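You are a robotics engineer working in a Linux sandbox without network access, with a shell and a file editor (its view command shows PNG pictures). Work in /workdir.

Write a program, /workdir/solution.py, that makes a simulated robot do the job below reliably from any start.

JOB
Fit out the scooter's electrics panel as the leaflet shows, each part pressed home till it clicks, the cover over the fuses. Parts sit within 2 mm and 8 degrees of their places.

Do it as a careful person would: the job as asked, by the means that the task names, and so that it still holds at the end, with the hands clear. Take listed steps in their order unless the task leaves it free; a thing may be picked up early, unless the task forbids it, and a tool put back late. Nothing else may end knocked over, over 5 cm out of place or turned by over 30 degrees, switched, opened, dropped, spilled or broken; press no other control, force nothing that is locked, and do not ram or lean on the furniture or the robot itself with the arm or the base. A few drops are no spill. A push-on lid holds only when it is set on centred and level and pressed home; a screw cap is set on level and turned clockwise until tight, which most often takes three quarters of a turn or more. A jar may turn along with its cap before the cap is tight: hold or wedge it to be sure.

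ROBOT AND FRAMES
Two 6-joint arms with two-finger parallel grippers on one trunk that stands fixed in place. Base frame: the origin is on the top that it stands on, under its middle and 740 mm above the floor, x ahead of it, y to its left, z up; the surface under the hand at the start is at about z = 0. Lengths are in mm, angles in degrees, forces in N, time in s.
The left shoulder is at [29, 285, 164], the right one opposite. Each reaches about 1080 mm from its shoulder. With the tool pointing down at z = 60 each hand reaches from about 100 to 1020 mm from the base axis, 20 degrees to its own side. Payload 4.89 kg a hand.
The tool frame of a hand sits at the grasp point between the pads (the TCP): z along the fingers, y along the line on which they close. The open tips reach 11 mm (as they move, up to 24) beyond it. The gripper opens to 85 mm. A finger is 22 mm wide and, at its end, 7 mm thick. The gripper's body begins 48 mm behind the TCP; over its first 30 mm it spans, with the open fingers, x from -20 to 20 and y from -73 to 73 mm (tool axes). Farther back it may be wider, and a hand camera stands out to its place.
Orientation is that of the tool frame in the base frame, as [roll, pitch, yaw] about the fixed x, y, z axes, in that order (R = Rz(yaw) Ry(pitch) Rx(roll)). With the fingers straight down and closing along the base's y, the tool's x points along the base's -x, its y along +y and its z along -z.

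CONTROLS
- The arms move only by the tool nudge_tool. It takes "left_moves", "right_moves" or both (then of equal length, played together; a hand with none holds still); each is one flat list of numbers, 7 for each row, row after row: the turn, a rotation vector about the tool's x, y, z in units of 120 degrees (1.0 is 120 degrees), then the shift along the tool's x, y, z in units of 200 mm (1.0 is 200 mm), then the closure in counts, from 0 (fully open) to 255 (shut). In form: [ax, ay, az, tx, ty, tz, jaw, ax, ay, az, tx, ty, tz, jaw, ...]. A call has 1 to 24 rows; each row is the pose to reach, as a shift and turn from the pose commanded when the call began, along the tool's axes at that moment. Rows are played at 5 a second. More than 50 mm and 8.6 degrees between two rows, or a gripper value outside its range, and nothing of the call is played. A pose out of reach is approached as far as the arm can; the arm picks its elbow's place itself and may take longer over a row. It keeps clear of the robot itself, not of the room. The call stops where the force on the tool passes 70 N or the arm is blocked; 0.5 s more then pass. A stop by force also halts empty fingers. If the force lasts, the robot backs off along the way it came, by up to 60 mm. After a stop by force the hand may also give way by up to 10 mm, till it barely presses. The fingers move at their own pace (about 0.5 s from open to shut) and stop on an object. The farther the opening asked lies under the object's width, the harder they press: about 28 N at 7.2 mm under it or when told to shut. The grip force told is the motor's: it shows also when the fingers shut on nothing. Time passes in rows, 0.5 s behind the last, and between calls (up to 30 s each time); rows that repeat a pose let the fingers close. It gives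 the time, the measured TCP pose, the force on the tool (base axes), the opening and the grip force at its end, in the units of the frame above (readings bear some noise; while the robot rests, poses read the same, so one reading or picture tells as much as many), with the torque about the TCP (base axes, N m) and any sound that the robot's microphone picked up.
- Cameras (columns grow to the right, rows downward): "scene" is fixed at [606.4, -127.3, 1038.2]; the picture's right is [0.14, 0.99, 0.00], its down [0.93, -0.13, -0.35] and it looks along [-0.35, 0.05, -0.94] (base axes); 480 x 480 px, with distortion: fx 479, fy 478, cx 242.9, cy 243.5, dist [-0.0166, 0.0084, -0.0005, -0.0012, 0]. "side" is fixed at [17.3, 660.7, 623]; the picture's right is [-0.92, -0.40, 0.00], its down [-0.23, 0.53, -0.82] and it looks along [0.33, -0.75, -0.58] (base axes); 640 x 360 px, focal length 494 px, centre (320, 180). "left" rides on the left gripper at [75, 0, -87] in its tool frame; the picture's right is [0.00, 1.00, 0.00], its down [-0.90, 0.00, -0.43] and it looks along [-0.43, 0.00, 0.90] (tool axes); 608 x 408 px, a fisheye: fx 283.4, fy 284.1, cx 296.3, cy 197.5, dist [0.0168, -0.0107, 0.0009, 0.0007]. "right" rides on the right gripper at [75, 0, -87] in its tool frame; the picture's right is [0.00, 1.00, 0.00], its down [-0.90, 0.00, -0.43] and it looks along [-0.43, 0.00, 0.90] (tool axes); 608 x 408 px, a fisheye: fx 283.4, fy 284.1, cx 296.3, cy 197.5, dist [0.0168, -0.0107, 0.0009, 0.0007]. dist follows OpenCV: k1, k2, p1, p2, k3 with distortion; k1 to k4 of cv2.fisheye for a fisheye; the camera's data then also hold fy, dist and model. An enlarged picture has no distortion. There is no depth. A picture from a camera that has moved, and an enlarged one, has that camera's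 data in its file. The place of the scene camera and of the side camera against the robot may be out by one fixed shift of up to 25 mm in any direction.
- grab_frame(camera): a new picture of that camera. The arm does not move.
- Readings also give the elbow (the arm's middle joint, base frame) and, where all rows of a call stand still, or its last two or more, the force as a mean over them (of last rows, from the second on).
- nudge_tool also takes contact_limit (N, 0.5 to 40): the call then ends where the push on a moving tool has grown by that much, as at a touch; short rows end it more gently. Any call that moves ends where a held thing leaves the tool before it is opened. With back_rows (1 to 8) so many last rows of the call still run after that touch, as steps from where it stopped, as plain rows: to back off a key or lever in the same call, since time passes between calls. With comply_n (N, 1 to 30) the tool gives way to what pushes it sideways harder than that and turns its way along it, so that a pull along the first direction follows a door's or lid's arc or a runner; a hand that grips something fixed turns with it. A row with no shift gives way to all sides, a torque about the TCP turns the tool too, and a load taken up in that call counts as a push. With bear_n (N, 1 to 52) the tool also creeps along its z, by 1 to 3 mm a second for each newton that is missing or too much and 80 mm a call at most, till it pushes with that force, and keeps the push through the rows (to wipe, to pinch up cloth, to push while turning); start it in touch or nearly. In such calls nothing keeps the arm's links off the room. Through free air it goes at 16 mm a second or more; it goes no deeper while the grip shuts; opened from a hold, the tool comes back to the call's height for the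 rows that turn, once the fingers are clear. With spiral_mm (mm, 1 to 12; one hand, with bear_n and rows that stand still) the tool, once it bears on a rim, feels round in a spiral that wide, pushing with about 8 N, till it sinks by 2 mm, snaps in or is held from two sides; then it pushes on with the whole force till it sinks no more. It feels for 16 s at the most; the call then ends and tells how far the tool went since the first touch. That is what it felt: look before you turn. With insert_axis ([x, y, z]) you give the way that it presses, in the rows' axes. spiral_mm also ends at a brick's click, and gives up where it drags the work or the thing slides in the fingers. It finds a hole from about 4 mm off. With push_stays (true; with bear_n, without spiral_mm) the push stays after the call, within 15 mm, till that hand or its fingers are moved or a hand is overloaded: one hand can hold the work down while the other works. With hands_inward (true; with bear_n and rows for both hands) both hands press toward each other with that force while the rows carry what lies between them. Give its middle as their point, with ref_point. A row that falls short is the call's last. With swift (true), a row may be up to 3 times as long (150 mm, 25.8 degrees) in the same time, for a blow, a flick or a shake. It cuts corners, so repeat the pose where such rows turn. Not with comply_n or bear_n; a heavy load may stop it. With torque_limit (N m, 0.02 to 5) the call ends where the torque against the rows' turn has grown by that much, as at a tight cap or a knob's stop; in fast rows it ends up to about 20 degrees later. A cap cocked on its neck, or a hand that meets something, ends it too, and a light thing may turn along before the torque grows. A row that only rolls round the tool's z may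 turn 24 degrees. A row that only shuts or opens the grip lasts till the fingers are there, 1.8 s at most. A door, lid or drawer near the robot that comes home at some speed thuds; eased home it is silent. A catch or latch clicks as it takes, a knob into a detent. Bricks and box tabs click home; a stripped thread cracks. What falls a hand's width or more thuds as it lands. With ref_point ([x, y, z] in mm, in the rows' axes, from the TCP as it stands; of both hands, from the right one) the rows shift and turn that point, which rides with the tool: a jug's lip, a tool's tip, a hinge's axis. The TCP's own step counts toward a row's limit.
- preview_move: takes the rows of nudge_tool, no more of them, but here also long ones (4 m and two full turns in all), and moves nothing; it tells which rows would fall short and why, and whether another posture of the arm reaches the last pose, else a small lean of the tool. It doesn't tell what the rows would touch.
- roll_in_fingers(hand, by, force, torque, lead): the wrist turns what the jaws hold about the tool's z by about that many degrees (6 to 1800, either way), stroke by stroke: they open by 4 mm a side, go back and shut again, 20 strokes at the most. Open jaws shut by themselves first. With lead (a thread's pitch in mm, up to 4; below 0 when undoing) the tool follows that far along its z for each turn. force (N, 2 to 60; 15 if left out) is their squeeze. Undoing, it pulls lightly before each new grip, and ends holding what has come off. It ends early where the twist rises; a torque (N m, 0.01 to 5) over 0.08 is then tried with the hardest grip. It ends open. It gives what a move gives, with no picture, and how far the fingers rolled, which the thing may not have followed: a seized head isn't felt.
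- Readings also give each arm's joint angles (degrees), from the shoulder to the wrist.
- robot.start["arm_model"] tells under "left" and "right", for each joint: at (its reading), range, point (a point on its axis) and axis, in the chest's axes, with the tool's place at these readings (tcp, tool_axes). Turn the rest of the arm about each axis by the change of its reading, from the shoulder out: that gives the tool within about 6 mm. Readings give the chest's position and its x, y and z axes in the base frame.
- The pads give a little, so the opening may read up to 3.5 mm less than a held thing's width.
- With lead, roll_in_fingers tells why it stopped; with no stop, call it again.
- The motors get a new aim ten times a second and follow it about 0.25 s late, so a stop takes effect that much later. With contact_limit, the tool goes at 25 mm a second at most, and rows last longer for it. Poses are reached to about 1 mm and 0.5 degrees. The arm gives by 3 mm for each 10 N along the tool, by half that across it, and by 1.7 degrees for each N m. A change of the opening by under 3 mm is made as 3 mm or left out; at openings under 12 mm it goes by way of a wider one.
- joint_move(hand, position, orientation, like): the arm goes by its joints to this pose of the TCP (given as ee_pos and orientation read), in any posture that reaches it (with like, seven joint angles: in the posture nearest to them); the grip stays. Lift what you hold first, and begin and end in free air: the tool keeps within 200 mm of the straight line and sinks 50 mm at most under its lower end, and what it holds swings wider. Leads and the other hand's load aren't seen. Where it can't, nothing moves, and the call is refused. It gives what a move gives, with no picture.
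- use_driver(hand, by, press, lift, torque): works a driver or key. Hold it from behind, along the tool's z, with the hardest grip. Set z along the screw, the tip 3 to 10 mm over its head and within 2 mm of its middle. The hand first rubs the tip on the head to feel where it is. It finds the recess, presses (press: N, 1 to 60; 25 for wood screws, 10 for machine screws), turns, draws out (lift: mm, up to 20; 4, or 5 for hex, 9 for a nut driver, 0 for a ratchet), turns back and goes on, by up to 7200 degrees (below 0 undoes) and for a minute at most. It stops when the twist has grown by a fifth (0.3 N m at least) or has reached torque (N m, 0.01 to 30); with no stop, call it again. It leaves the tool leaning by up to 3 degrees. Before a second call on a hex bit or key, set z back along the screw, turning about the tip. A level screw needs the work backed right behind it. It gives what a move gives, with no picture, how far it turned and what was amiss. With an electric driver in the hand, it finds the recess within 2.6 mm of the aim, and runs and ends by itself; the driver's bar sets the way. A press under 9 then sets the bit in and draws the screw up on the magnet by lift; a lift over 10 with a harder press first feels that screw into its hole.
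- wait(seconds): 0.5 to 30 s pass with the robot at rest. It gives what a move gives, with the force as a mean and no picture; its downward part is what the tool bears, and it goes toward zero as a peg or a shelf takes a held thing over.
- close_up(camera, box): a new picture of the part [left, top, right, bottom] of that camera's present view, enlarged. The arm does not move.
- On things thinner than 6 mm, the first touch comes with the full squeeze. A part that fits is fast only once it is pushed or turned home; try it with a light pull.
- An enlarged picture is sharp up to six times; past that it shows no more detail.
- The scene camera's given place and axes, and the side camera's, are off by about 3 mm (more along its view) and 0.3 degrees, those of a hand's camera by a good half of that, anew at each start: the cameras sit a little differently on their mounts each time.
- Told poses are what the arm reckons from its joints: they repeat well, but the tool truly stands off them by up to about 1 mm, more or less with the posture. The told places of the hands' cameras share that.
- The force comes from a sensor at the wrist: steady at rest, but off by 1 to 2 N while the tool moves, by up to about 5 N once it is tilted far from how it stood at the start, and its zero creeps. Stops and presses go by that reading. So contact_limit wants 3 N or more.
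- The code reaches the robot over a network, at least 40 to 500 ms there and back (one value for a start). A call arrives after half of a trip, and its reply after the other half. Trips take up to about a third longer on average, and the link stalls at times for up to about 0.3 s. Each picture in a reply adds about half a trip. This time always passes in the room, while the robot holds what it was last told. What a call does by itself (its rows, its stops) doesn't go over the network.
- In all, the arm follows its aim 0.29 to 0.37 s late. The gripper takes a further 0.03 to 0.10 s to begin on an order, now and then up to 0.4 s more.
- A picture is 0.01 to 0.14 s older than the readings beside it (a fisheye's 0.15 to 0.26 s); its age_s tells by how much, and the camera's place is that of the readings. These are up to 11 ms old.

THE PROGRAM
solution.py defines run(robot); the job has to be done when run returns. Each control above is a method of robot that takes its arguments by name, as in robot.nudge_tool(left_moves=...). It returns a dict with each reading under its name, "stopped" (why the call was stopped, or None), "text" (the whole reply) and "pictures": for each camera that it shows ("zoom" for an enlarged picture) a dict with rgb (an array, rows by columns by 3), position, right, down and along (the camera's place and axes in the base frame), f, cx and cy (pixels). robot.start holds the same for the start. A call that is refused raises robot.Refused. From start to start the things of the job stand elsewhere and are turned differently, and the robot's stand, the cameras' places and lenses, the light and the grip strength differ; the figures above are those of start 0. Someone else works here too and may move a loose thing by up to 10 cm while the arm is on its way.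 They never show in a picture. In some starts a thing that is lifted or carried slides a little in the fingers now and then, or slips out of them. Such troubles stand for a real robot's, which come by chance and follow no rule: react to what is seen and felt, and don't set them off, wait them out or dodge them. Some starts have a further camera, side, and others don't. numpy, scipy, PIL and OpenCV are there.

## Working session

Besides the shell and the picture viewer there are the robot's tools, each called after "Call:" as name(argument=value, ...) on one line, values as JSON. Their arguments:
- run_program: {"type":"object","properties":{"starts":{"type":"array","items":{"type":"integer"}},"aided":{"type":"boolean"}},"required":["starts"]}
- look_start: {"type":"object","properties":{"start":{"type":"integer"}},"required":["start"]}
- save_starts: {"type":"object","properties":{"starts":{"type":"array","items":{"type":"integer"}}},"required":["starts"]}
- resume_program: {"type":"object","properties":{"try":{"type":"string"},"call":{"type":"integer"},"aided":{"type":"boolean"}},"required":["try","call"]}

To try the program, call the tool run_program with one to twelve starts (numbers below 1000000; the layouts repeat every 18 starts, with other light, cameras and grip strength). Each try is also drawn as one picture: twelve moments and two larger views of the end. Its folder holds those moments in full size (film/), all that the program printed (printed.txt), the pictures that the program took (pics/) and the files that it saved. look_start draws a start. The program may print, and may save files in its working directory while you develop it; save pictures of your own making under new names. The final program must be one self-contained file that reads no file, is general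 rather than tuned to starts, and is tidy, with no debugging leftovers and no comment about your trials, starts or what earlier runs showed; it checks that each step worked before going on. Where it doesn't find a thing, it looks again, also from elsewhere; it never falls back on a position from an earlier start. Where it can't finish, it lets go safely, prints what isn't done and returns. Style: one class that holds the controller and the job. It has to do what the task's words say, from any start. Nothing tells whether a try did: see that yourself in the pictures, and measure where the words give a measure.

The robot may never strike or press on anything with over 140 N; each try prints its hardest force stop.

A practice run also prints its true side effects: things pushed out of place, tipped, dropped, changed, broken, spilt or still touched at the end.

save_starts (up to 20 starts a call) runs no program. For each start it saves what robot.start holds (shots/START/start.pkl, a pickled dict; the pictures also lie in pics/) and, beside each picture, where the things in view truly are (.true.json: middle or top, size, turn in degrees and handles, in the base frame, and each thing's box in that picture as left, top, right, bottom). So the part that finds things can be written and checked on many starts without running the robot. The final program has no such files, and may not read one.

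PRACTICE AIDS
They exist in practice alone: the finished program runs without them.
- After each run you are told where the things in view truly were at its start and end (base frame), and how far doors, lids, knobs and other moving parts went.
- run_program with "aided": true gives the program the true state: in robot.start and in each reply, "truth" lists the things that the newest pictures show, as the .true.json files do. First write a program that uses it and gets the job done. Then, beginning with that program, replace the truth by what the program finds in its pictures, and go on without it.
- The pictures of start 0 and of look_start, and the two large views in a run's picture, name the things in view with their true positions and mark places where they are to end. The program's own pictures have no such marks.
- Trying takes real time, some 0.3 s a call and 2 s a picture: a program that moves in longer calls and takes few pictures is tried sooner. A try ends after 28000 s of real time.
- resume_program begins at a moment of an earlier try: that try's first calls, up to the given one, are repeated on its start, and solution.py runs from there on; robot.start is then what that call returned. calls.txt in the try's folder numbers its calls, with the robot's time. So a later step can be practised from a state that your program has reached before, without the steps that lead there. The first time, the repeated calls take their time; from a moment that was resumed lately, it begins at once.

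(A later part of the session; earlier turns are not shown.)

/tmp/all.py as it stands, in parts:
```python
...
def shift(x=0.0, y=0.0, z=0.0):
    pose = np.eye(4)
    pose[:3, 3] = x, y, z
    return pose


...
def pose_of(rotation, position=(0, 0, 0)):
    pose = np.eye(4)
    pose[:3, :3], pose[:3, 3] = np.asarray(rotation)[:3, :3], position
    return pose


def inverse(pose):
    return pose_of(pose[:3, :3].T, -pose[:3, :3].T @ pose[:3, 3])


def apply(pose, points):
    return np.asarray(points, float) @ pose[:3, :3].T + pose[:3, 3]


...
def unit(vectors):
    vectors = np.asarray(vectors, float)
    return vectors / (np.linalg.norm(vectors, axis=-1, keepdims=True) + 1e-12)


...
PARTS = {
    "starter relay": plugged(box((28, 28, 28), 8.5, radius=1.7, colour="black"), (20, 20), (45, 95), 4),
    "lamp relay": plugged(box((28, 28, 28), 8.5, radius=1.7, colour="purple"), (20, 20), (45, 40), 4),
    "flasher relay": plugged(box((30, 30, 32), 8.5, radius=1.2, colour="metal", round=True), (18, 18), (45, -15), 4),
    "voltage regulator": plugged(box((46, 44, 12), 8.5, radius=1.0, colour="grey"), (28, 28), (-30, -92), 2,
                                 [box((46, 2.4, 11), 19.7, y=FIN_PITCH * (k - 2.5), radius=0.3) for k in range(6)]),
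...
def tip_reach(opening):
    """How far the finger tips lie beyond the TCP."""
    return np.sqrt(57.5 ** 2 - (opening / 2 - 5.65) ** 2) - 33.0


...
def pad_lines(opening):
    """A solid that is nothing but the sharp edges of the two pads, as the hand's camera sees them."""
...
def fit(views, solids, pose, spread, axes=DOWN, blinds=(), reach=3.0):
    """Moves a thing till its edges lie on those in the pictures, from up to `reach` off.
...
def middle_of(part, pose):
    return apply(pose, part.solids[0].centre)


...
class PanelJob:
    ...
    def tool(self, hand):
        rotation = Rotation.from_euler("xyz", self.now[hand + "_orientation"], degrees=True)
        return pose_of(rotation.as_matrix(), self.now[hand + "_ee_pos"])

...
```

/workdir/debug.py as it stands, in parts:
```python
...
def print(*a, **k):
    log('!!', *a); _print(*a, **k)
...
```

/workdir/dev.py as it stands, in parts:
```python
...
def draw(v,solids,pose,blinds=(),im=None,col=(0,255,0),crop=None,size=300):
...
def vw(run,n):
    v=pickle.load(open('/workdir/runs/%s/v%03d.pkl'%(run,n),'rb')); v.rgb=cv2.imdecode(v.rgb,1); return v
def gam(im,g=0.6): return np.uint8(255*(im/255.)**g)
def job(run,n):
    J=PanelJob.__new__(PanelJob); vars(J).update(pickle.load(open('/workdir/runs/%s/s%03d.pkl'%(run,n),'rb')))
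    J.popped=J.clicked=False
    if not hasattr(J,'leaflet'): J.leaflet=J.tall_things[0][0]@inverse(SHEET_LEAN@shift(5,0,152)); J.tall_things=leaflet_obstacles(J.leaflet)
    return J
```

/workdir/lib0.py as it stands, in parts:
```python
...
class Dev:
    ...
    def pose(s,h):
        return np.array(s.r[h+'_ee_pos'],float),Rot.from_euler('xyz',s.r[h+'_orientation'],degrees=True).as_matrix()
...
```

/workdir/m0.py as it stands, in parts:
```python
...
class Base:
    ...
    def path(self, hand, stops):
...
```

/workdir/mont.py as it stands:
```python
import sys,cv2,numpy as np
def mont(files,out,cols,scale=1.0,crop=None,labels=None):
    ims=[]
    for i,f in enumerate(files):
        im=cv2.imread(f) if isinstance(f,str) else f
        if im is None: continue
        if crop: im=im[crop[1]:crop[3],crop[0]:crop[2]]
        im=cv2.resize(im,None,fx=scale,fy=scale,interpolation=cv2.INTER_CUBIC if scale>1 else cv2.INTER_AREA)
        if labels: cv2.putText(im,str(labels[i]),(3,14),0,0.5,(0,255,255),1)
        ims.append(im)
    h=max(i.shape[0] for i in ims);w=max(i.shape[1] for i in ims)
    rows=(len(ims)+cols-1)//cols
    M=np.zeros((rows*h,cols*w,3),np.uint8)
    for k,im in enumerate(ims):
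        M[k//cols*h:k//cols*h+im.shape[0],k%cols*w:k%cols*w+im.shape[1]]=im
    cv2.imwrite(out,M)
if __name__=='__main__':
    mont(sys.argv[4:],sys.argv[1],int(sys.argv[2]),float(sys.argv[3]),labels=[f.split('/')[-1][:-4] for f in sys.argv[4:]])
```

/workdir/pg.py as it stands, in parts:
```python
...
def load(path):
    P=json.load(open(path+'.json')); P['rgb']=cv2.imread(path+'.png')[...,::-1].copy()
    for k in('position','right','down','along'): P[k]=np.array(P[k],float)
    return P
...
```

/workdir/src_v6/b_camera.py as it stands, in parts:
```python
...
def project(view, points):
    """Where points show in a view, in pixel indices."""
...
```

```bash
cd /workdir && cat > t58.py <<'E'
import re,glob,numpy as np,pickle
rows=[]
for f in sorted(glob.glob('runs/02[2345]_start*/log.txt')+glob.glob('runs/031*/log.txt')):
    cur=None
    for l in open(f):
        m=re.match(r'\[(\d+) \d+\] (.*)',l)
        if not m: continue
        n,t=int(m.group(1)),m.group(2)
        if t.startswith('shut') and not t.startswith('shut 0.0'):
            cur=dict(run=f.split('/')[1],holds=[],press=[],name=None); rows.append(cur)
        elif cur is not None and t.startswith('hold '):
            a=re.findall(r'\[(.*?)\]',t); cur['holds'].append((n,np.array(a[0].split(),float),np.array(a[1].split(),float),float(re.search(r'score (\S+)',t).group(1)),int(re.search(r'tilt (\d+)',t).group(1)),t.split()[-1]))
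        elif cur is not None and t.startswith('PRESSED') and 'None' not in t:
            cur['name']=' '.join(t.split()[1:-1]); cur['press'].append(t.endswith('True'))
rows=[r for r in rows if r['press']]
pickle.dump(rows,open('inserts.pkl','wb'))
import collections
for name in dict.fromkeys(r['name'] for r in rows):
    R=[r for r in rows if r['name']==name]
    print(name,len(R),sorted(collections.Counter(len(r['press'])*(1 if r['press'][-1] else -1) for r in R).items()))
for r in rows:
    if len(r['press'])>1 or not r['press'][-1] or np.linalg.norm(r['holds'][1][1])>2.0:
        h=r['holds']; print(r['run'],r['name'],len(r['press']),r['press'][-1],h[0][0],h[1][0],h[1][4:],h[0][1],h[0][2][1],h[0][3],'|',h[1][1],h[1][2][1],h[1][3])
E
python t58.py
```

```text
starter relay 49 [(-13, 1), (1, 47), (7, 1)]
lamp relay 49 [(-13, 1), (1, 48)]
flasher relay 48 [(-17, 1), (1, 46), (12, 1)]
voltage regulator 48 [(1, 48)]
ignition unit 48 [(1, 48)]
diode pack 48 [(1, 45), (2, 1), (13, 2)]
green fuse 49 [(-13, 1), (1, 47), (3, 1)]
yellow fuse 49 [(-1, 1), (1, 45), (2, 2), (3, 1)]
blue fuse 47 [(1, 46), (3, 1)]
red fuse 48 [(1, 47), (2, 1)]
orange fuse 48 [(-13, 1), (1, 46), (2, 1)]
fuse cover 46 [(1, 46)]
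022_start300 blue fuse 3 True 539 542 (30, 'low') [ 0.05 -0.29  0.03] -0.0 0.91 | [-0.9   0.55 -0.56] -0.0 0.91
022_start301 voltage regulator 1 True 237 240 (45, 'low') [0.03 0.21 1.71] -0.05 0.75 | [-2.   -0.44  1.24] -2.55 0.79
022_start308 starter relay 1 True 47 49 (58, 'top') [-0.78  0.47 -0.65] 2.03 0.89 | [-0.88  0.07  1.99] -2.59 0.79
022_start314 starter relay 1 True 65 67 (46, 'low') [-0.81  0.13  0.43] 0.68 0.85 | [-1.81 -0.34  0.89] -0.57 0.9
022_start314 flasher relay 12 True 865 868 (46, 'low') [-1.07  0.21  2.46] 1.13 0.71 | [0.03 0.62 0.22] 0.34 0.84
022_start315 diode pack 1 True 350 353 (31, 'low') [-0.69  0.91  0.71] 0.99 0.82 | [-2.13 -0.53 -0.8 ] 0.04 0.95
022_start315 green fuse 13 False 417 420 (60, 'low') [-0.04  0.03 -0.01] -0.0 0.88 | [-0.04  0.58 -0.02] -0.0 0.89
022_start317 yellow fuse 1 False 668 671 (30, 'low') [ 0.12 -0.18  0.08] 0.01 0.89 | [-0.38  0.16 -0.23] 0.01 0.97
023_start403 fuse cover 1 True 481 483 (0, 'top') [ 0.06 -0.45  0.08] -0.04 0.91 | [-0.33  0.17  3.67] 1.06 0.77
023_start404 lamp relay 1 True 93 97 (61, 'top') [ 1.48 -0.09  3.07] -0.79 0.97 | [ 1.58 -1.34  3.11] 0.19 0.94
023_start404 diode pack 1 True 243 246 (59, 'top') [-0.58 -0.07  0.09] 1.05 0.87 | [ 1.64 -0.13 -1.15] 0.71 0.84
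023_start405 lamp relay 1 True 117 120 (46, 'low') [-0.08 -0.51  0.43] 0.78 0.88 | [-1.83  0.77 -0.41] -0.1 0.94
023_start406 starter relay 7 True 46 49 (45, 'low') [ 0.15 -0.8   0.34] 0.64 0.82 | [-1.01  0.6   0.16] 0.0 0.86
023_start407 starter relay 1 True 47 50 (46, 'low') [-0.03 -0.3  -0.3 ] 0.59 0.91 | [-1.97  0.24  0.49] 0.45 0.68
023_start407 lamp relay 1 True 96 99 (45, 'low') [-0.07 -0.49  0.19] 0.69 0.91 | [-1.87  0.73  1.1 ] -1.28 0.8
023_start407 ignition unit 1 True 204 207 (14, 'top') [ 0.02 -0.28  1.01] 0.4 0.69 | [-1.06  0.28  4.48] 1.68 0.92
023_start409 flasher relay 17 False 125 127 (60, 'low') [-0.34  0.15  1.27] 0.64 0.65 | [-2.05 -0.7   2.92] 0.13 0.76
023_start409 yellow fuse 3 True 493 496 (30, 'low') [-0.08  0.5  -0.05] -0.02 0.89 | [ 0.17 -0.29  0.11] 0.02 0.9
023_start411 lamp relay 1 True 75 78 (46, 'low') [-0.61  0.44 -0.03] 0.4 0.75 | [-1.65 -1.12  0.95] -0.39 0.88
024_start412 starter relay 1 True 48 51 (61, 'low') [-0.06 -0.43  0.84] 0.74 0.94 | [-6.25  0.32  7.45] -1.22 0.79
024_start412 lamp relay 1 True 77 79 (45, 'low') [ 0.02  0.25 -0.17] 0.6 0.91 | [-2.29 -0.42  2.9 ] -1.46 0.91
024_start412 orange fuse 2 True 517 520 (30, 'low') [0.8  0.73 0.51] 0.02 0.9 | [-0.52 -0.42 -0.31] 0.02 0.97
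024_start414 lamp relay 1 True 72 76 (60, 'top') [-0.91 -0.07  1.17] 0.29 0.98 | [-1.46  0.19  3.33] -0.34 0.94
024_start414 ignition unit 1 True 158 160 (0, 'top') [-0.64  0.07  0.83] -0.21 0.92 | [0.51 0.61 3.18] -0.61 0.96
024_start416 lamp relay 1 True 73 76 (46, 'low') [-0.09 -0.01  0.13] 0.64 0.91 | [1.54 0.21 2.32] -0.2 0.93
024_start416 diode pack 13 True 190 193 (60, 'low') [-0.38  0.53  1.4 ] 0.17 0.9 | [-2.37 -0.07  3.39] -0.54 0.82
024_start416 yellow fuse 2 True 408 410 (30, 'low') [0.06 0.16 0.05] 0.01 0.9 | [-2.42 -0.47 -1.45] 0.02 0.75
024_start417 starter relay 1 True 64 67 (45, 'low') [-1.27  0.96  1.35] 0.05 0.82 | [ 0.91 -1.39  1.52] 0.79 0.88
024_start417 lamp relay 1 True 112 115 (46, 'top') [-0.25 -0.49 -0.36] -0.65 0.94 | [0.2  0.1  2.21] -1.51 0.88
024_start417 ignition unit 1 True 260 263 (0, 'top') [-0.48 -0.07  0.85] -0.05 0.94 | [0.74 0.48 2.17] 0.91 0.71
024_start423 flasher relay 1 True 165 168 (30, 'low') [-0.99  0.43  1.51] 0.45 0.78 | [ 1.24 -0.71  2.55] 0.14 0.85
024_start423 ignition unit 1 True 238 240 (1, 'top') [-0.87  0.    1.25] -0.37 0.97 | [ 0.47 -0.02  4.28] -0.49 0.95
024_start427 starter relay 1 True 48 51 (45, 'top') [-0.35 -0.04  0.2 ] -0.07 0.96 | [ 2.85 -0.46  4.05] 0.32 0.83
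024_start429 diode pack 1 True 185 188 (61, 'low') [ 0.62 -0.11 -0.46] 1.0 0.9 | [-0.55  0.01  2.08] 1.08 0.85
025_start430 diode pack 2 True 209 213 (60, 'top') [-1.14  0.08  1.31] 0.42 0.81 | [ 0.81 -0.06  1.78] -0.37 0.78
025_start432 flasher relay 1 True 105 108 (59, 'top') [ 0.37 -0.89 -0.17] 0.78 0.85 | [1.3  0.65 4.19] -8.39 0.81
025_start432 diode pack 1 True 195 198 (60, 'low') [-0.21 -0.49  0.41] -0.12 0.9 | [1.93 0.79 0.55] 0.78 0.93
025_start432 yellow fuse 2 True 292 295 (30, 'low') [0.39 0.31 0.3 ] -0.03 0.88 | [ 0.17 -0.58  0.13] -0.04 0.88
025_start432 orange fuse 13 False 485 488 (30, 'low') [0.26 0.13 0.17] 0.01 0.9 | [-0.16 -0.28 -0.1 ] 0.0 0.98
025_start433 starter relay 1 True 43 46 (46, 'low') [-0.61  0.45  0.27] 0.61 0.85 | [-2.    0.38  0.16] -0.67 0.82
025_start435 lamp relay 13 False 115 118 (35, 'top') [-0.37 -0.19  2.64] 9.8 0.87 | [ 1.55 -0.42  0.13] 0.3 0.92
025_start435 flasher relay 1 True 346 349 (44, 'top') [ 0.67  0.26 -0.53] 0.49 0.9 | [-1.11 -0.79  1.62] 0.03 0.86
025_start435 diode pack 13 True 466 469 (60, 'low') [-0.2  -0.15  0.78] 0.14 0.92 | [-2.91 -0.13  3.96] -0.68 0.84
025_start436 starter relay 1 True 66 69 (62, 'low') [-0.5  -0.2   1.04] 2.23 0.94 | [-0.55  0.4   1.91] 0.71 0.9
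025_start436 diode pack 1 True 450 453 (30, 'low') [-0.96 -0.44  1.27] 0.08 0.81 | [0.94 0.23 2.74] 0.17 0.84
025_start436 green fuse 3 True 493 496 (30, 'low') [ 0.21 -0.7   0.17] -0.03 0.9 | [-0.16  0.6  -0.12] 0.0 0.89
025_start437 red fuse 2 True 437 440 (30, 'low') [ 0.14 -0.28  0.11] -0.05 0.87 | [-0.28 -0.03 -0.21] 0.0 0.91
025_start440 starter relay 1 True 65 67 (45, 'low') [-0.34  0.06 -0.01] 0.5 0.86 | [-2.26 -0.31  3.68] 0.17 0.76
025_start440 lamp relay 1 True 93 97 (60, 'top') [-0.58 -0.4   0.63] 0.24 0.98 | [0.78 0.15 6.82] 1.85 0.9
025_start441 lamp relay 1 True 121 124 (45, 'low') [0.02 0.17 0.3 ] 0.5 0.91 | [-1.58 -0.74  1.04] 1.41 0.93
025_start448 ignition unit 1 True 180 182 (16, 'top') [-0.88  0.42  1.16] -0.64 0.82 | [-0.71  0.34  3.34] 1.63 0.82
025_start448 fuse cover 1 True 457 460 (0, 'top') [-0.36  0.49  1.46] -0.34 0.89 | [-0.81 -0.49  3.43] 1.07 0.65
031_start512 starter relay 13 False 64 66 (45, 'low') [-0.7   0.7   0.73] 0.54 0.84 | [-2.66  0.45  2.63] 2.57 0.78
```

```bash
cd /workdir && export OMP_NUM_THREADS=1 && cat > t59.py <<'E'
from dev import *
import os
rows=pickle.load(open('inserts.pkl','rb')); out=[]
for r in rows:
    if 'fuse' in r['name'] and 'cover' not in r['name']: continue
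    n0,n1=r['holds'][0][0],r['holds'][1][0]
    if not os.path.exists('runs/%s/s%03d.pkl'%(r['run'],n0)): continue
    J=job(r['run'],n0)
    if not J.hold: continue
    H=J.hold
    out.append(Record(run=r['run'],name=H.name,n0=n0,n1=n1,first=H.pose,planned=H.plan.held,press=r['press'],holds=r['holds']))
pickle.dump(out,open('holdset.pkl','wb')); print(len(out))
E
python t59.py; cat > t60.py <<'E'
from dev import *
S=pickle.load(open('holdset.pkl','rb'))
for c in S:
    d=c.holds[1][1]
    if np.linalg.norm(d)<2 and len(c.press)==1: continue
    v=vw(c.run,c.n1); part=PARTS[c.name]; tool=v.tool; pose=tool@c.first
    middle,across=middle_of(part,pose),tool[:3,1]
    aside=unit(np.cross(across,middle-v.pose[:3,3])); axes=pose_of(np.array([aside,across,np.cross(aside,across)]).T)
    fr=fit([v],part.solids,pose,[1,1,0.01,0.3,0.01,0.3],axes,reach=1.5)
    prof=[fit([v],part.solids,shift(*apply(axes,[0,0,z]))@pose,[2,1,0.01,0.3,1.0,0.3],axes,reach=1.5).score for z in (-2,0,2,4,6,8,10)]
    print(c.run,c.name[:7],len(c.press),c.holds[1][4:],'moved',apply(inverse(axes),tool[:3,:3]@d).round(1),'free %.2f frozen %.2f'%(c.holds[1][3],fr.score),np.array(prof))
E
python t60.py
```

```text
336
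022_start301 voltage 1 (45, 'low') moved [-1.1 -0.4  2.1] free 0.79 frozen 0.52 [0.47 0.61 0.79 0.64 0.53 0.31 0.31]
022_start308 starter 1 (58, 'top') moved [0.5 0.1 2.1] free 0.79 frozen 0.71 [0.62 0.72 0.7  0.5  0.54 0.42 0.51]
022_start314 starter 1 (46, 'low') moved [-1.  -0.3  1.8] free 0.90 frozen 0.71 [0.57 0.72 0.92 0.84 0.77 0.73 0.67]
022_start314 flasher 12 (46, 'low') moved [0.1 0.6 0.2] free 0.84 frozen 0.82 [0.77 0.84 0.68 0.69 0.6  0.59 0.55]
022_start315 diode p 1 (31, 'low') moved [-2.2 -0.5  0.6] free 0.95 frozen 0.42 [0.39 0.51 0.5  0.48 0.71 0.74 0.66]
023_start403 fuse co 1 (0, 'top') moved [1.9 0.2 3.1] free 0.77 frozen 0.57 [0.55 0.57 0.73 0.75 0.44 0.53 0.44]
023_start404 lamp re 1 (61, 'top') moved [ 3.1 -1.3  1.7] free 0.94 frozen 0.37 [0.34 0.37 0.32 0.25 0.25 0.24 0.55]
023_start404 diode p 1 (59, 'top') moved [ 0.7 -0.1 -1.9] free 0.84 frozen 0.76 [0.85 0.75 0.67 0.62 0.64 0.63 0.6 ]
023_start405 lamp re 1 (46, 'low') moved [-1.7  0.8  0.7] free 0.94 frozen 0.59 [0.52 0.59 0.83 0.78 0.75 0.61 0.68]
023_start406 starter 7 (45, 'low') moved [-0.7  0.6  0.7] free 0.86 frozen 0.84 [0.68 0.85 0.8  0.56 0.76 0.74 0.8 ]
023_start407 starter 1 (46, 'low') moved [-1.3  0.2  1.5] free 0.68 frozen 0.90 [0.73 0.91 0.71 0.7  0.69 0.66 0.73]
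023_start407 lamp re 1 (45, 'low') moved [-0.9  0.7  2. ] free 0.80 frozen 0.65 [0.65 0.68 0.79 0.7  0.55 0.57 0.58]
023_start407 ignitio 1 (14, 'top') moved [1.7 0.3 4.3] free 0.92 frozen 0.38 [0.41 0.39 0.44 0.88 0.6  0.46 0.49]
023_start409 flasher 17 (60, 'low') moved [-0.1 -0.7  3.6] free 0.76 frozen 0.67 [0.49 0.66 0.7  0.79 0.59 0.62 0.51]
023_start411 lamp re 1 (46, 'low') moved [-0.8 -1.1  1.7] free 0.88 frozen 0.66 [0.57 0.7  0.88 0.71 0.71 0.66 0.68]
024_start412 starter 1 (61, 'low') moved [-0.8  0.3  9.7] free 0.79 frozen 0.35 [0.3  0.45 0.46 0.47 0.77 0.79 0.85]
024_start412 lamp re 1 (45, 'low') moved [-0.2 -0.4  3.7] free 0.91 frozen 0.57 [0.6  0.68 0.74 0.89 0.74 0.64 0.64]
024_start414 lamp re 1 (60, 'top') moved [0.8 0.2 3.5] free 0.94 frozen 0.58 [0.55 0.58 0.73 0.92 0.75 0.56 0.51]
024_start414 ignitio 1 (0, 'top') moved [2.3 0.6 2.2] free 0.96 frozen 0.44 [0.5  0.51 0.94 0.48 0.46 0.46 0.36]
024_start416 lamp re 1 (46, 'low') moved [2.6 0.2 1. ] free 0.93 frozen 0.57 [0.46 0.58 0.52 0.46 0.5  0.45 0.55]
024_start416 diode p 13 (60, 'low') moved [-0.1 -0.1  4.1] free 0.82 frozen 0.88 [0.84 0.88 0.8  0.87 0.81 0.8  0.83]
024_start417 starter 1 (45, 'low') moved [ 1.6 -1.4  0.8] free 0.88 frozen 0.73 [0.64 0.84 0.85 0.68 0.58 0.53 0.4 ]
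024_start417 lamp re 1 (46, 'top') moved [1.4 0.1 1.7] free 0.88 frozen 0.83 [0.73 0.86 0.84 0.52 0.59 0.6  0.54]
024_start417 ignitio 1 (0, 'top') moved [1.9 0.5 1.3] free 0.71 frozen 0.47 [0.49 0.65 0.76 0.5  0.49 0.44 0.38]
024_start423 flasher 1 (30, 'low') moved [ 2.5 -0.7  1.4] free 0.85 frozen 0.23 [0.63 0.23 0.2  0.22 0.42 0.4  0.4 ]
024_start423 ignitio 1 (1, 'top') moved [ 2.9 -0.   3.1] free 0.95 frozen 0.32 [0.52 0.4  0.42 0.35 0.51 0.47 0.36]
024_start427 starter 1 (45, 'top') moved [ 4.7 -0.5  1.6] free 0.83 frozen 0.35 [0.51 0.41 0.49 0.44 0.39 0.32 0.38]
024_start429 diode p 1 (61, 'low') moved [0.7 0.  2. ] free 0.85 frozen 0.78 [0.64 0.75 0.86 0.81 0.81 0.77 0.72]
025_start430 diode p 2 (60, 'top') moved [ 1.7 -0.1  1. ] free 0.78 frozen 0.74 [0.6  0.78 0.63 0.49 0.54 0.46 0.41]
025_start432 flasher 1 (59, 'top') moved [3.5 0.6 2.6] free 0.81 frozen 0.31 [0.25 0.3  0.25 0.27 0.29 0.28 0.22]
025_start432 diode p 1 (60, 'low') moved [ 1.9  0.8 -0.6] free 0.93 frozen 0.70 [0.55 0.7  0.67 0.7  0.66 0.59 0.56]
025_start433 starter 1 (46, 'low') moved [-1.5  0.4  1.3] free 0.82 frozen 0.75 [0.53 0.75 0.8  0.65 0.65 0.68 0.61]
025_start435 lamp re 13 (35, 'top') moved [ 1.3 -0.4 -0.8] free 0.92 frozen 0.58 [0.8  0.85 0.51 0.75 0.57 0.5  0.5 ]
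025_start435 flasher 1 (44, 'top') moved [ 0.1 -0.8  2. ] free 0.86 frozen 0.86 [0.75 0.86 0.86 0.72 0.68 0.72 0.64]
025_start435 diode p 13 (60, 'low') moved [-0.2 -0.1  4.9] free 0.84 frozen 0.89 [0.76 0.89 0.85 0.85 0.84 0.72 0.67]
025_start436 starter 1 (62, 'low') moved [0.6 0.4 1.9] free 0.90 frozen 0.76 [0.67 0.76 0.9  0.84 0.86 0.5  0.66]
025_start436 diode p 1 (30, 'low') moved [2.3 0.2 1.7] free 0.84 frozen 0.39 [0.42 0.38 0.36 0.35 0.34 0.34 0.34]
025_start440 starter 1 (45, 'low') moved [ 0.3 -0.3  4.3] free 0.76 frozen 0.54 [0.56 0.57 0.61 0.74 0.69 0.57 0.61]
025_start440 lamp re 1 (60, 'top') moved [4.7 0.1 5. ] free 0.90 frozen 0.25 [0.29 0.26 0.23 0.16 0.12 0.14 0.09]
025_start441 lamp re 1 (45, 'low') moved [-0.7 -0.7  1.8] free 0.93 frozen 0.81 [0.65 0.82 0.9  0.77 0.74 0.81 0.74]
025_start448 ignitio 1 (16, 'top') moved [1.4 0.3 3.1] free 0.82 frozen 0.36 [0.56 0.48 0.59 0.65 0.43 0.42 0.43]
025_start448 fuse co 1 (0, 'top') moved [ 1.3 -0.5  3.3] free 0.65 frozen 0.52 [0.45 0.52 0.61 0.63 0.46 0.47 0.46]
031_start512 starter 13 (45, 'low') moved [-0.7  0.4  3.7] free 0.78 frozen 0.56 [0.5  0.56 0.66 0.71 0.72 0.71 0.61]
```

```bash
cd /workdir && export OMP_NUM_THREADS=1 && cat > t61.py <<'E'
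from dev import *
S=pickle.load(open('holdset.pkl','rb'))
want=[('031_start512','starter'),('024_start416','diode'),('025_start435','diode'),('023_start409','flasher'),('023_start405','lamp'),('025_start440','starter')]
ims=[]
for run,nm in want:
    c=[c for c in S if c.run==run and c.name.startswith(nm) and (len(c.press)>1 or nm in('lamp',) or run.endswith('440'))][0]
    part=PARTS[c.name]; row=[]
    for n in (c.n0,c.n1):
        v=vw(c.run,n); v2=Record(**vars(v)); v2.rgb=gam(v.rgb,0.5)
        row.append(draw(v2,part.solids,v.tool@c.first,crop=30,size=480))
    ims.append(np.hstack(row))
cv2.imwrite('v/m.png',np.vstack([np.hstack(ims[k:k+2]) for k in (0,2,4)]))
E
python t61.py
```

```text
(no output)
```

View /workdir/v/m.png

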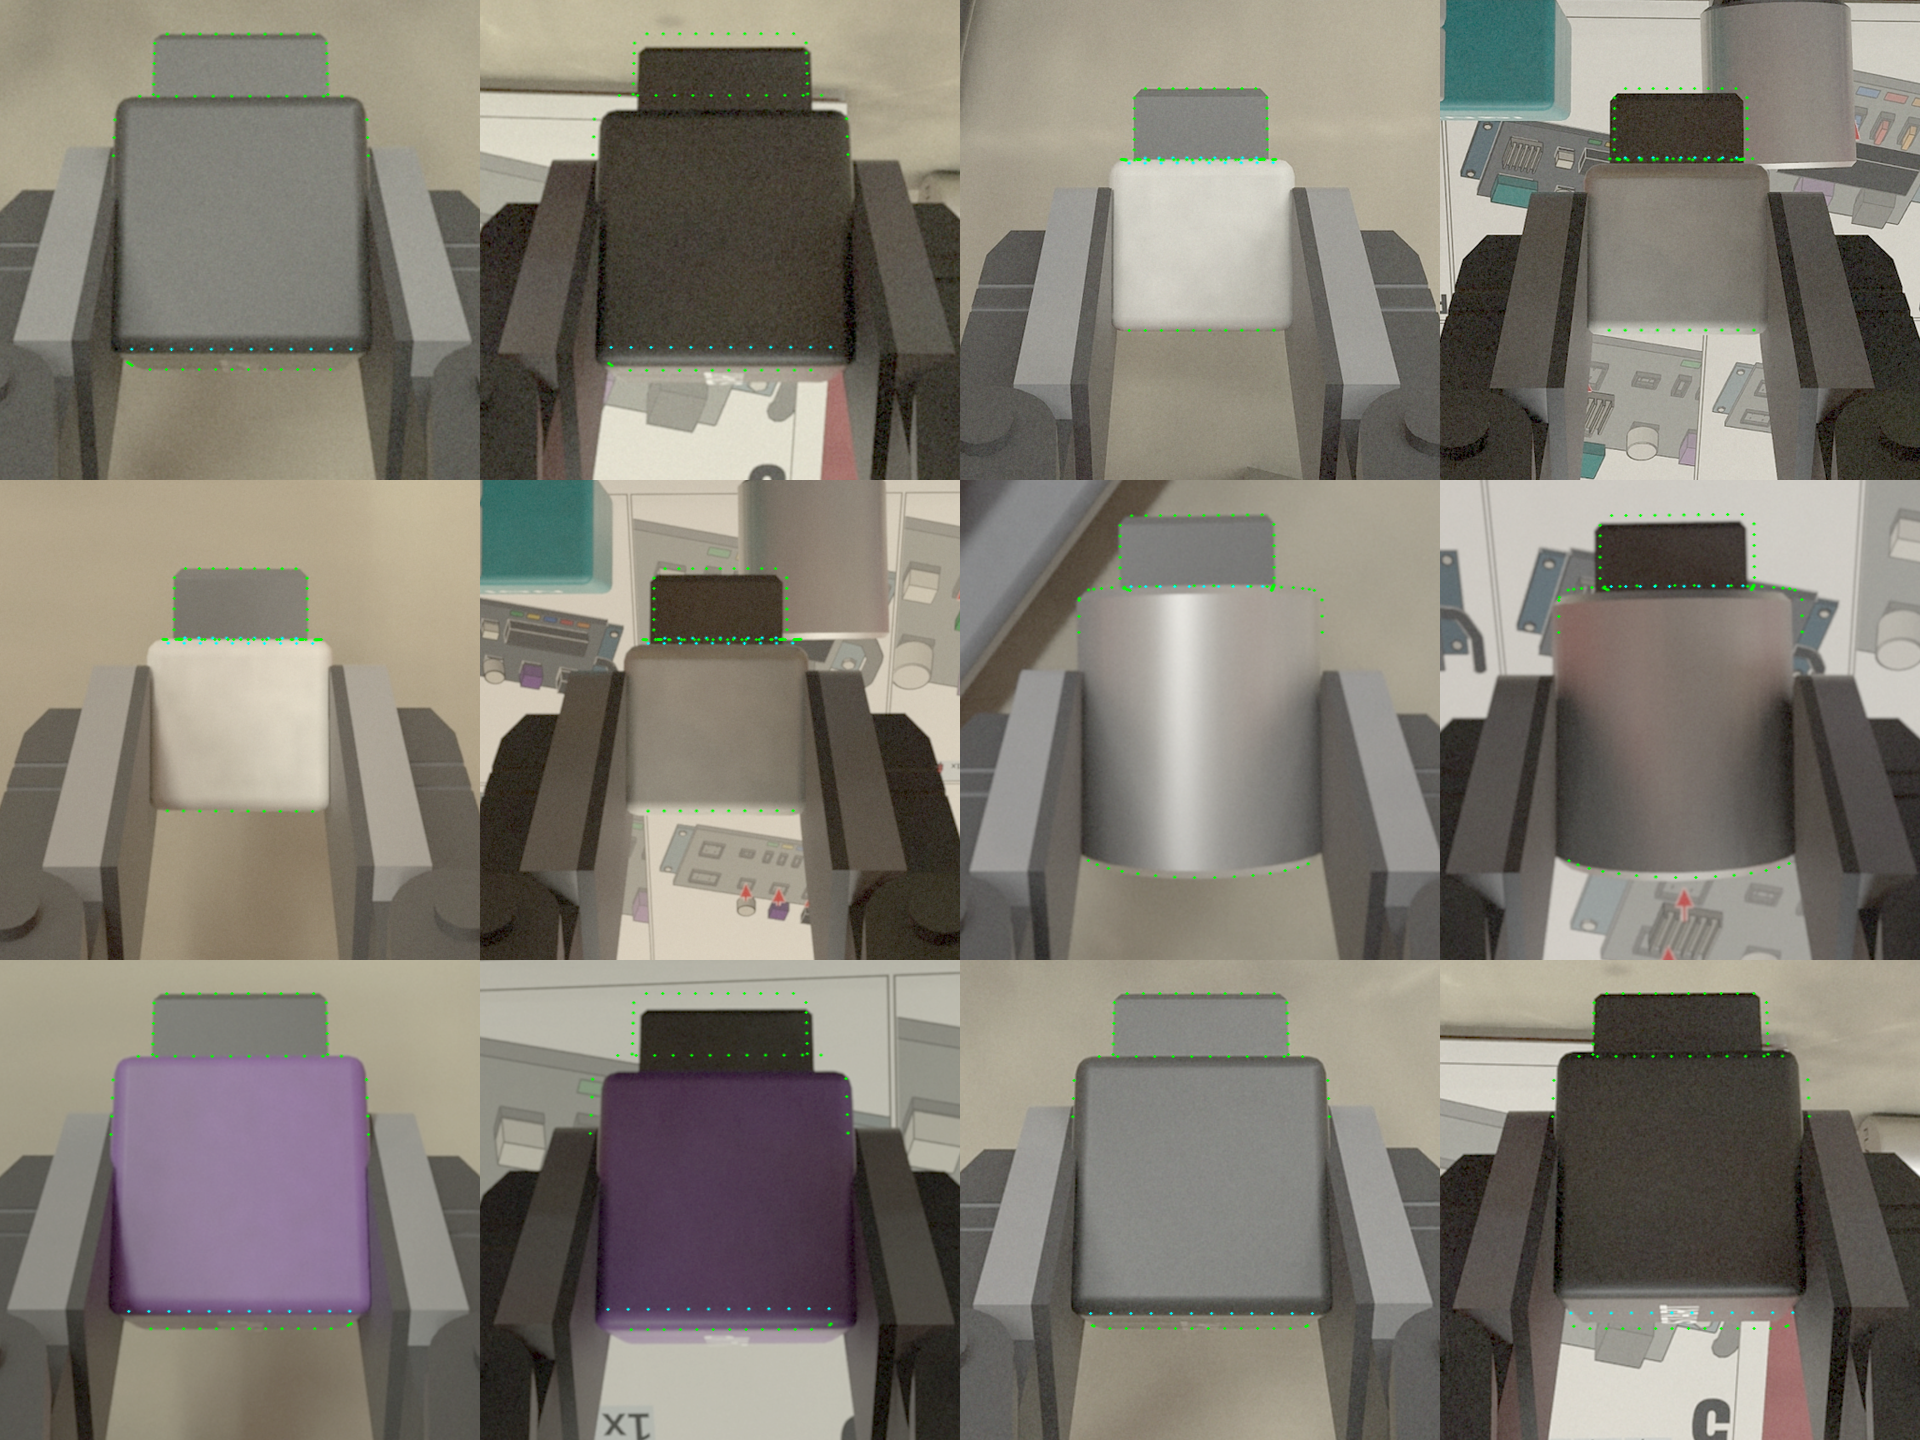

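```bash
cd /workdir && export OMP_NUM_THREADS=1 && sed -n 1,75p src/b_camera.py; cat > t62.py <<'E'
from dev import *
S=pickle.load(open('holdset.pkl','rb'))
want=[('031_start512','starter'),('024_start416','diode'),('025_start435','diode'),('023_start409','flasher'),('023_start405','lamp'),('025_start440','starter'),('023_start407','starter'),('025_start433','starter')]
for run,nm in want:
    c=[c for c in S if c.run==run and c.name.startswith(nm)][-1 if nm=='diode' else 0]
    for n in (c.n0,c.n1,c.n1+1):
        v=vw(c.run,n); rel=inverse(v.tool)@v.pose
        pads=[pad_lines(v.opening)]; v.blinds=[]
        print(run,nm,n,'cam in tool',rel[:3,3],'axis',rel[:3,2].round(4),'f',np.round(v.focal),'tip px',project(v,apply(v.tool,[11,0,tip_reach(v.opening)])).round(1), 'centre',getattr(v,'centre',None))
E
python t62.py; cat runs/031_start512/pics/07[0-9]_zoom.json | head -c 900
```

```text
# ---------------------------------------------------------------- pictures

MOUNT = pose_of(np.array([[0, 1, 0], [-0.90257, 0, -0.43054], [-0.43054, 0, 0.90257]]).T, CAMERA)


def view_of(picture):
    """A picture with its camera's pose (x right, y down, z ahead) and lens."""
    axes = np.array([picture["right"], picture["down"], picture["along"]], float).T
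    return Record(rgb=picture["rgb"], pose=pose_of(Rotation.from_matrix(axes).as_matrix(), picture["position"]),
                  focal=np.array([picture["f"], picture.get("fy", picture["f"])]),
                  centre=np.array([picture["cx"], picture["cy"]]),
                  fisheye=picture["dist"] if picture.get("model") == "fisheye" else None, blinds=[])


def project(view, points):
    """Where points show in a view, in pixel indices."""
    local = (np.asarray(points, float) - view.pose[:3, 3]) @ view.pose[:3, :3]
    if view.fisheye is None:
        plane = local[..., :2] / np.maximum(local[..., 2:], 1e-6)
    else:
        aside = np.linalg.norm(local[..., :2], axis=-1, keepdims=True) + 1e-9
        angle = np.arctan2(aside, local[..., 2:])
        bent = angle * (1 + sum(k * np.minimum(angle, 1.3) ** (2 * i + 2) for i, k in enumerate(view.fisheye)))
        plane = local[..., :2] / aside * bent
    return plane * view.focal + view.centre - 0.5


def sample(image, pixels):
    """Interpolated values of an image at an array of pixel positions."""
    flat = np.asarray(pixels, np.float32).reshape(-1, 2)
    padded = np.zeros((-(-len(flat) // 512) * 512 or 512, 2), np.float32)
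    padded[:len(flat)] = flat
    values = cv2.remap(image, padded.reshape(-1, 512, 2), None, cv2.INTER_LINEAR, borderMode=cv2.BORDER_REPLICATE)
    return values.reshape(len(padded), -1)[:len(flat)].reshape(np.shape(pixels)[:-1] + image.shape[2:])


def in_picture(view, pixels, border=3):
    height, width = view.rgb.shape[:2]
    return ((pixels >= border) & (pixels < [width - border, height - border])).all(axis=-1)
031_start512 starter 64 cam in tool [ 74.41   0.03 -89.4 ] axis [-0.43  0.    0.9 ] f [873. 873.] tip px [304.2 187.4] centre [305.6 130.7]
031_start512 starter 66 cam in tool [ 72.98   0.51 -89.94] axis [-0.43  0.    0.9 ] f [882. 882.] tip px [295.  175.1] centre [299.8 128. ]
031_start512 starter 67 cam in tool [ 72.91   0.51 -89.87] axis [-0.43  0.    0.9 ] f [430. 430.] tip px [296.6 279.1] centre [299.2 256.4]
024_start416 diode 190 cam in tool [ 76.06  -1.51 -88.28] axis [-0.43  0.    0.9 ] f [1151. 1151.] tip px [317.2 219.2] centre [306.2 127.1]
024_start416 diode 193 cam in tool [ 75.37  -1.59 -88.06] axis [-0.43 -0.    0.9 ] f [1164. 1164.] tip px [316.9 217.7] centre [300.7 129.6]
024_start416 diode 194 cam in tool [ 75.37  -1.49 -88.06] axis [-0.43 -0.    0.9 ] f [446. 446.] tip px [308.  316.6] centre [302.5 283. ]
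025_start435 diode 466 cam in tool [ 74.58   0.41 -84.61] axis [-0.43  0.    0.9 ] f [1151. 1151.] tip px [300.8 223.8] centre [306.2 125.5]
025_start435 diode 469 cam in tool [ 74.04  -0.26 -84.25] axis [-0.43  0.    0.9 ] f [1158. 1158.] tip px [306.5 219.8] centre [307.5 127.1]
025_start435 diode 470 cam in tool [ 74.09  -0.26 -84.34] axis [-0.43  0.    0.9 ] f [446. 446.] tip px [305.8 315.9] centre [306.5 280.2]
023_start409 flasher 125 cam in tool [ 75.93  -2.03 -87.  ] axis [-0.43 -0.    0.9 ] f [857. 857.] tip px [319.5 238.9] centre [305.6 164.2]
023_start409 flasher 127 cam in tool [ 74.95  -2.86 -86.13] axis [-0.43 -0.    0.9 ] f [868. 868.] tip px [323.8 238.7] centre [304.2 166.4]
023_start409 flasher 128 cam in tool [ 74.95  -2.86 -86.13] axis [-0.43 -0.    0.9 ] f [444. 444.] tip px [317.7 319.8] centre [307.9 283.1]
023_start405 lamp 117 cam in tool [ 73.1    0.49 -85.4 ] axis [-0.43  0.    0.9 ] f [873. 873.] tip px [301.3 196.2] centre [305.6 133.7]
023_start405 lamp 120 cam in tool [ 71.49   1.09 -85.93] axis [-0.43  0.    0.9 ] f [876. 876.] tip px [300.5 184.9] centre [310.  134.4]
023_start405 lamp 121 cam in tool [ 71.42   1.09 -85.85] axis [-0.43  0.    0.9 ] f [411. 411.] tip px [299.6 280.6] centre [304.3 257.3]
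025_start440 starter 65 cam in tool [ 73.14  -0.7  -84.77] axis [-0.43  0.    0.9 ] f [867. 867.] tip px [310.  190.3] centre [305.8 126.4]
025_start440 starter 67 cam in tool [ 72.33  -0.82 -84.39] axis [-0.43 -0.    0.9 ] f [868. 868.] tip px [310.6 183.9] centre [305. 124.]
025_start440 starter 68 cam in tool [ 72.26  -0.82 -84.32] axis [-0.43 -0.    0.9 ] f [427. 427.] tip px [309.  286.6] centre [306.5 257.5]
023_start407 starter 47 cam in tool [ 73.02   0.87 -87.54] axis [-0.43  0.    0.9 ] f [874. 874.] tip px [296.9 180. ] centre [305.8 125. ]
023_start407 starter 50 cam in tool [ 72.25   1.4  -87.58] axis [-0.43  0.    0.9 ] f [871. 871.] tip px [297.4 171.4] centre [308.2 123.5]
023_start407 starter 51 cam in tool [ 72.32   1.3  -87.65] axis [-0.43  0.    0.9 ] f [411. 411.] tip px [300.3 274.1] centre [305.3 251.7]
025_start433 starter 43 cam in tool [ 73.18  -1.01 -85.36] axis [-0.43  0.    0.9 ] f [868. 868.] tip px [311.8 190. ] centre [305.6 127.5]
025_start433 starter 46 cam in tool [ 71.48  -0.61 -85.47] axis [-0.43  0.    0.9 ] f [872. 872.] tip px [305.5 175.8] centre [302.  124.2]
025_start433 starter 47 cam in tool [ 71.62  -0.81 -85.47] axis [-0.43  0.    0.9 ] f [410. 410.] tip px [302.4 275.3] centre [300.5 250.9]
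{"position": [204.5, 188.1, 187.3], "right": [0.6253, 0.7804, 0.0014], "down": [0.7357, -0.5889, -0.3345], "along": [-0.2601, 0.2102, -0.9424], "f": 1027.8, "cx": 304.3, "cy": 56.8, "age_s": 0.178}
```

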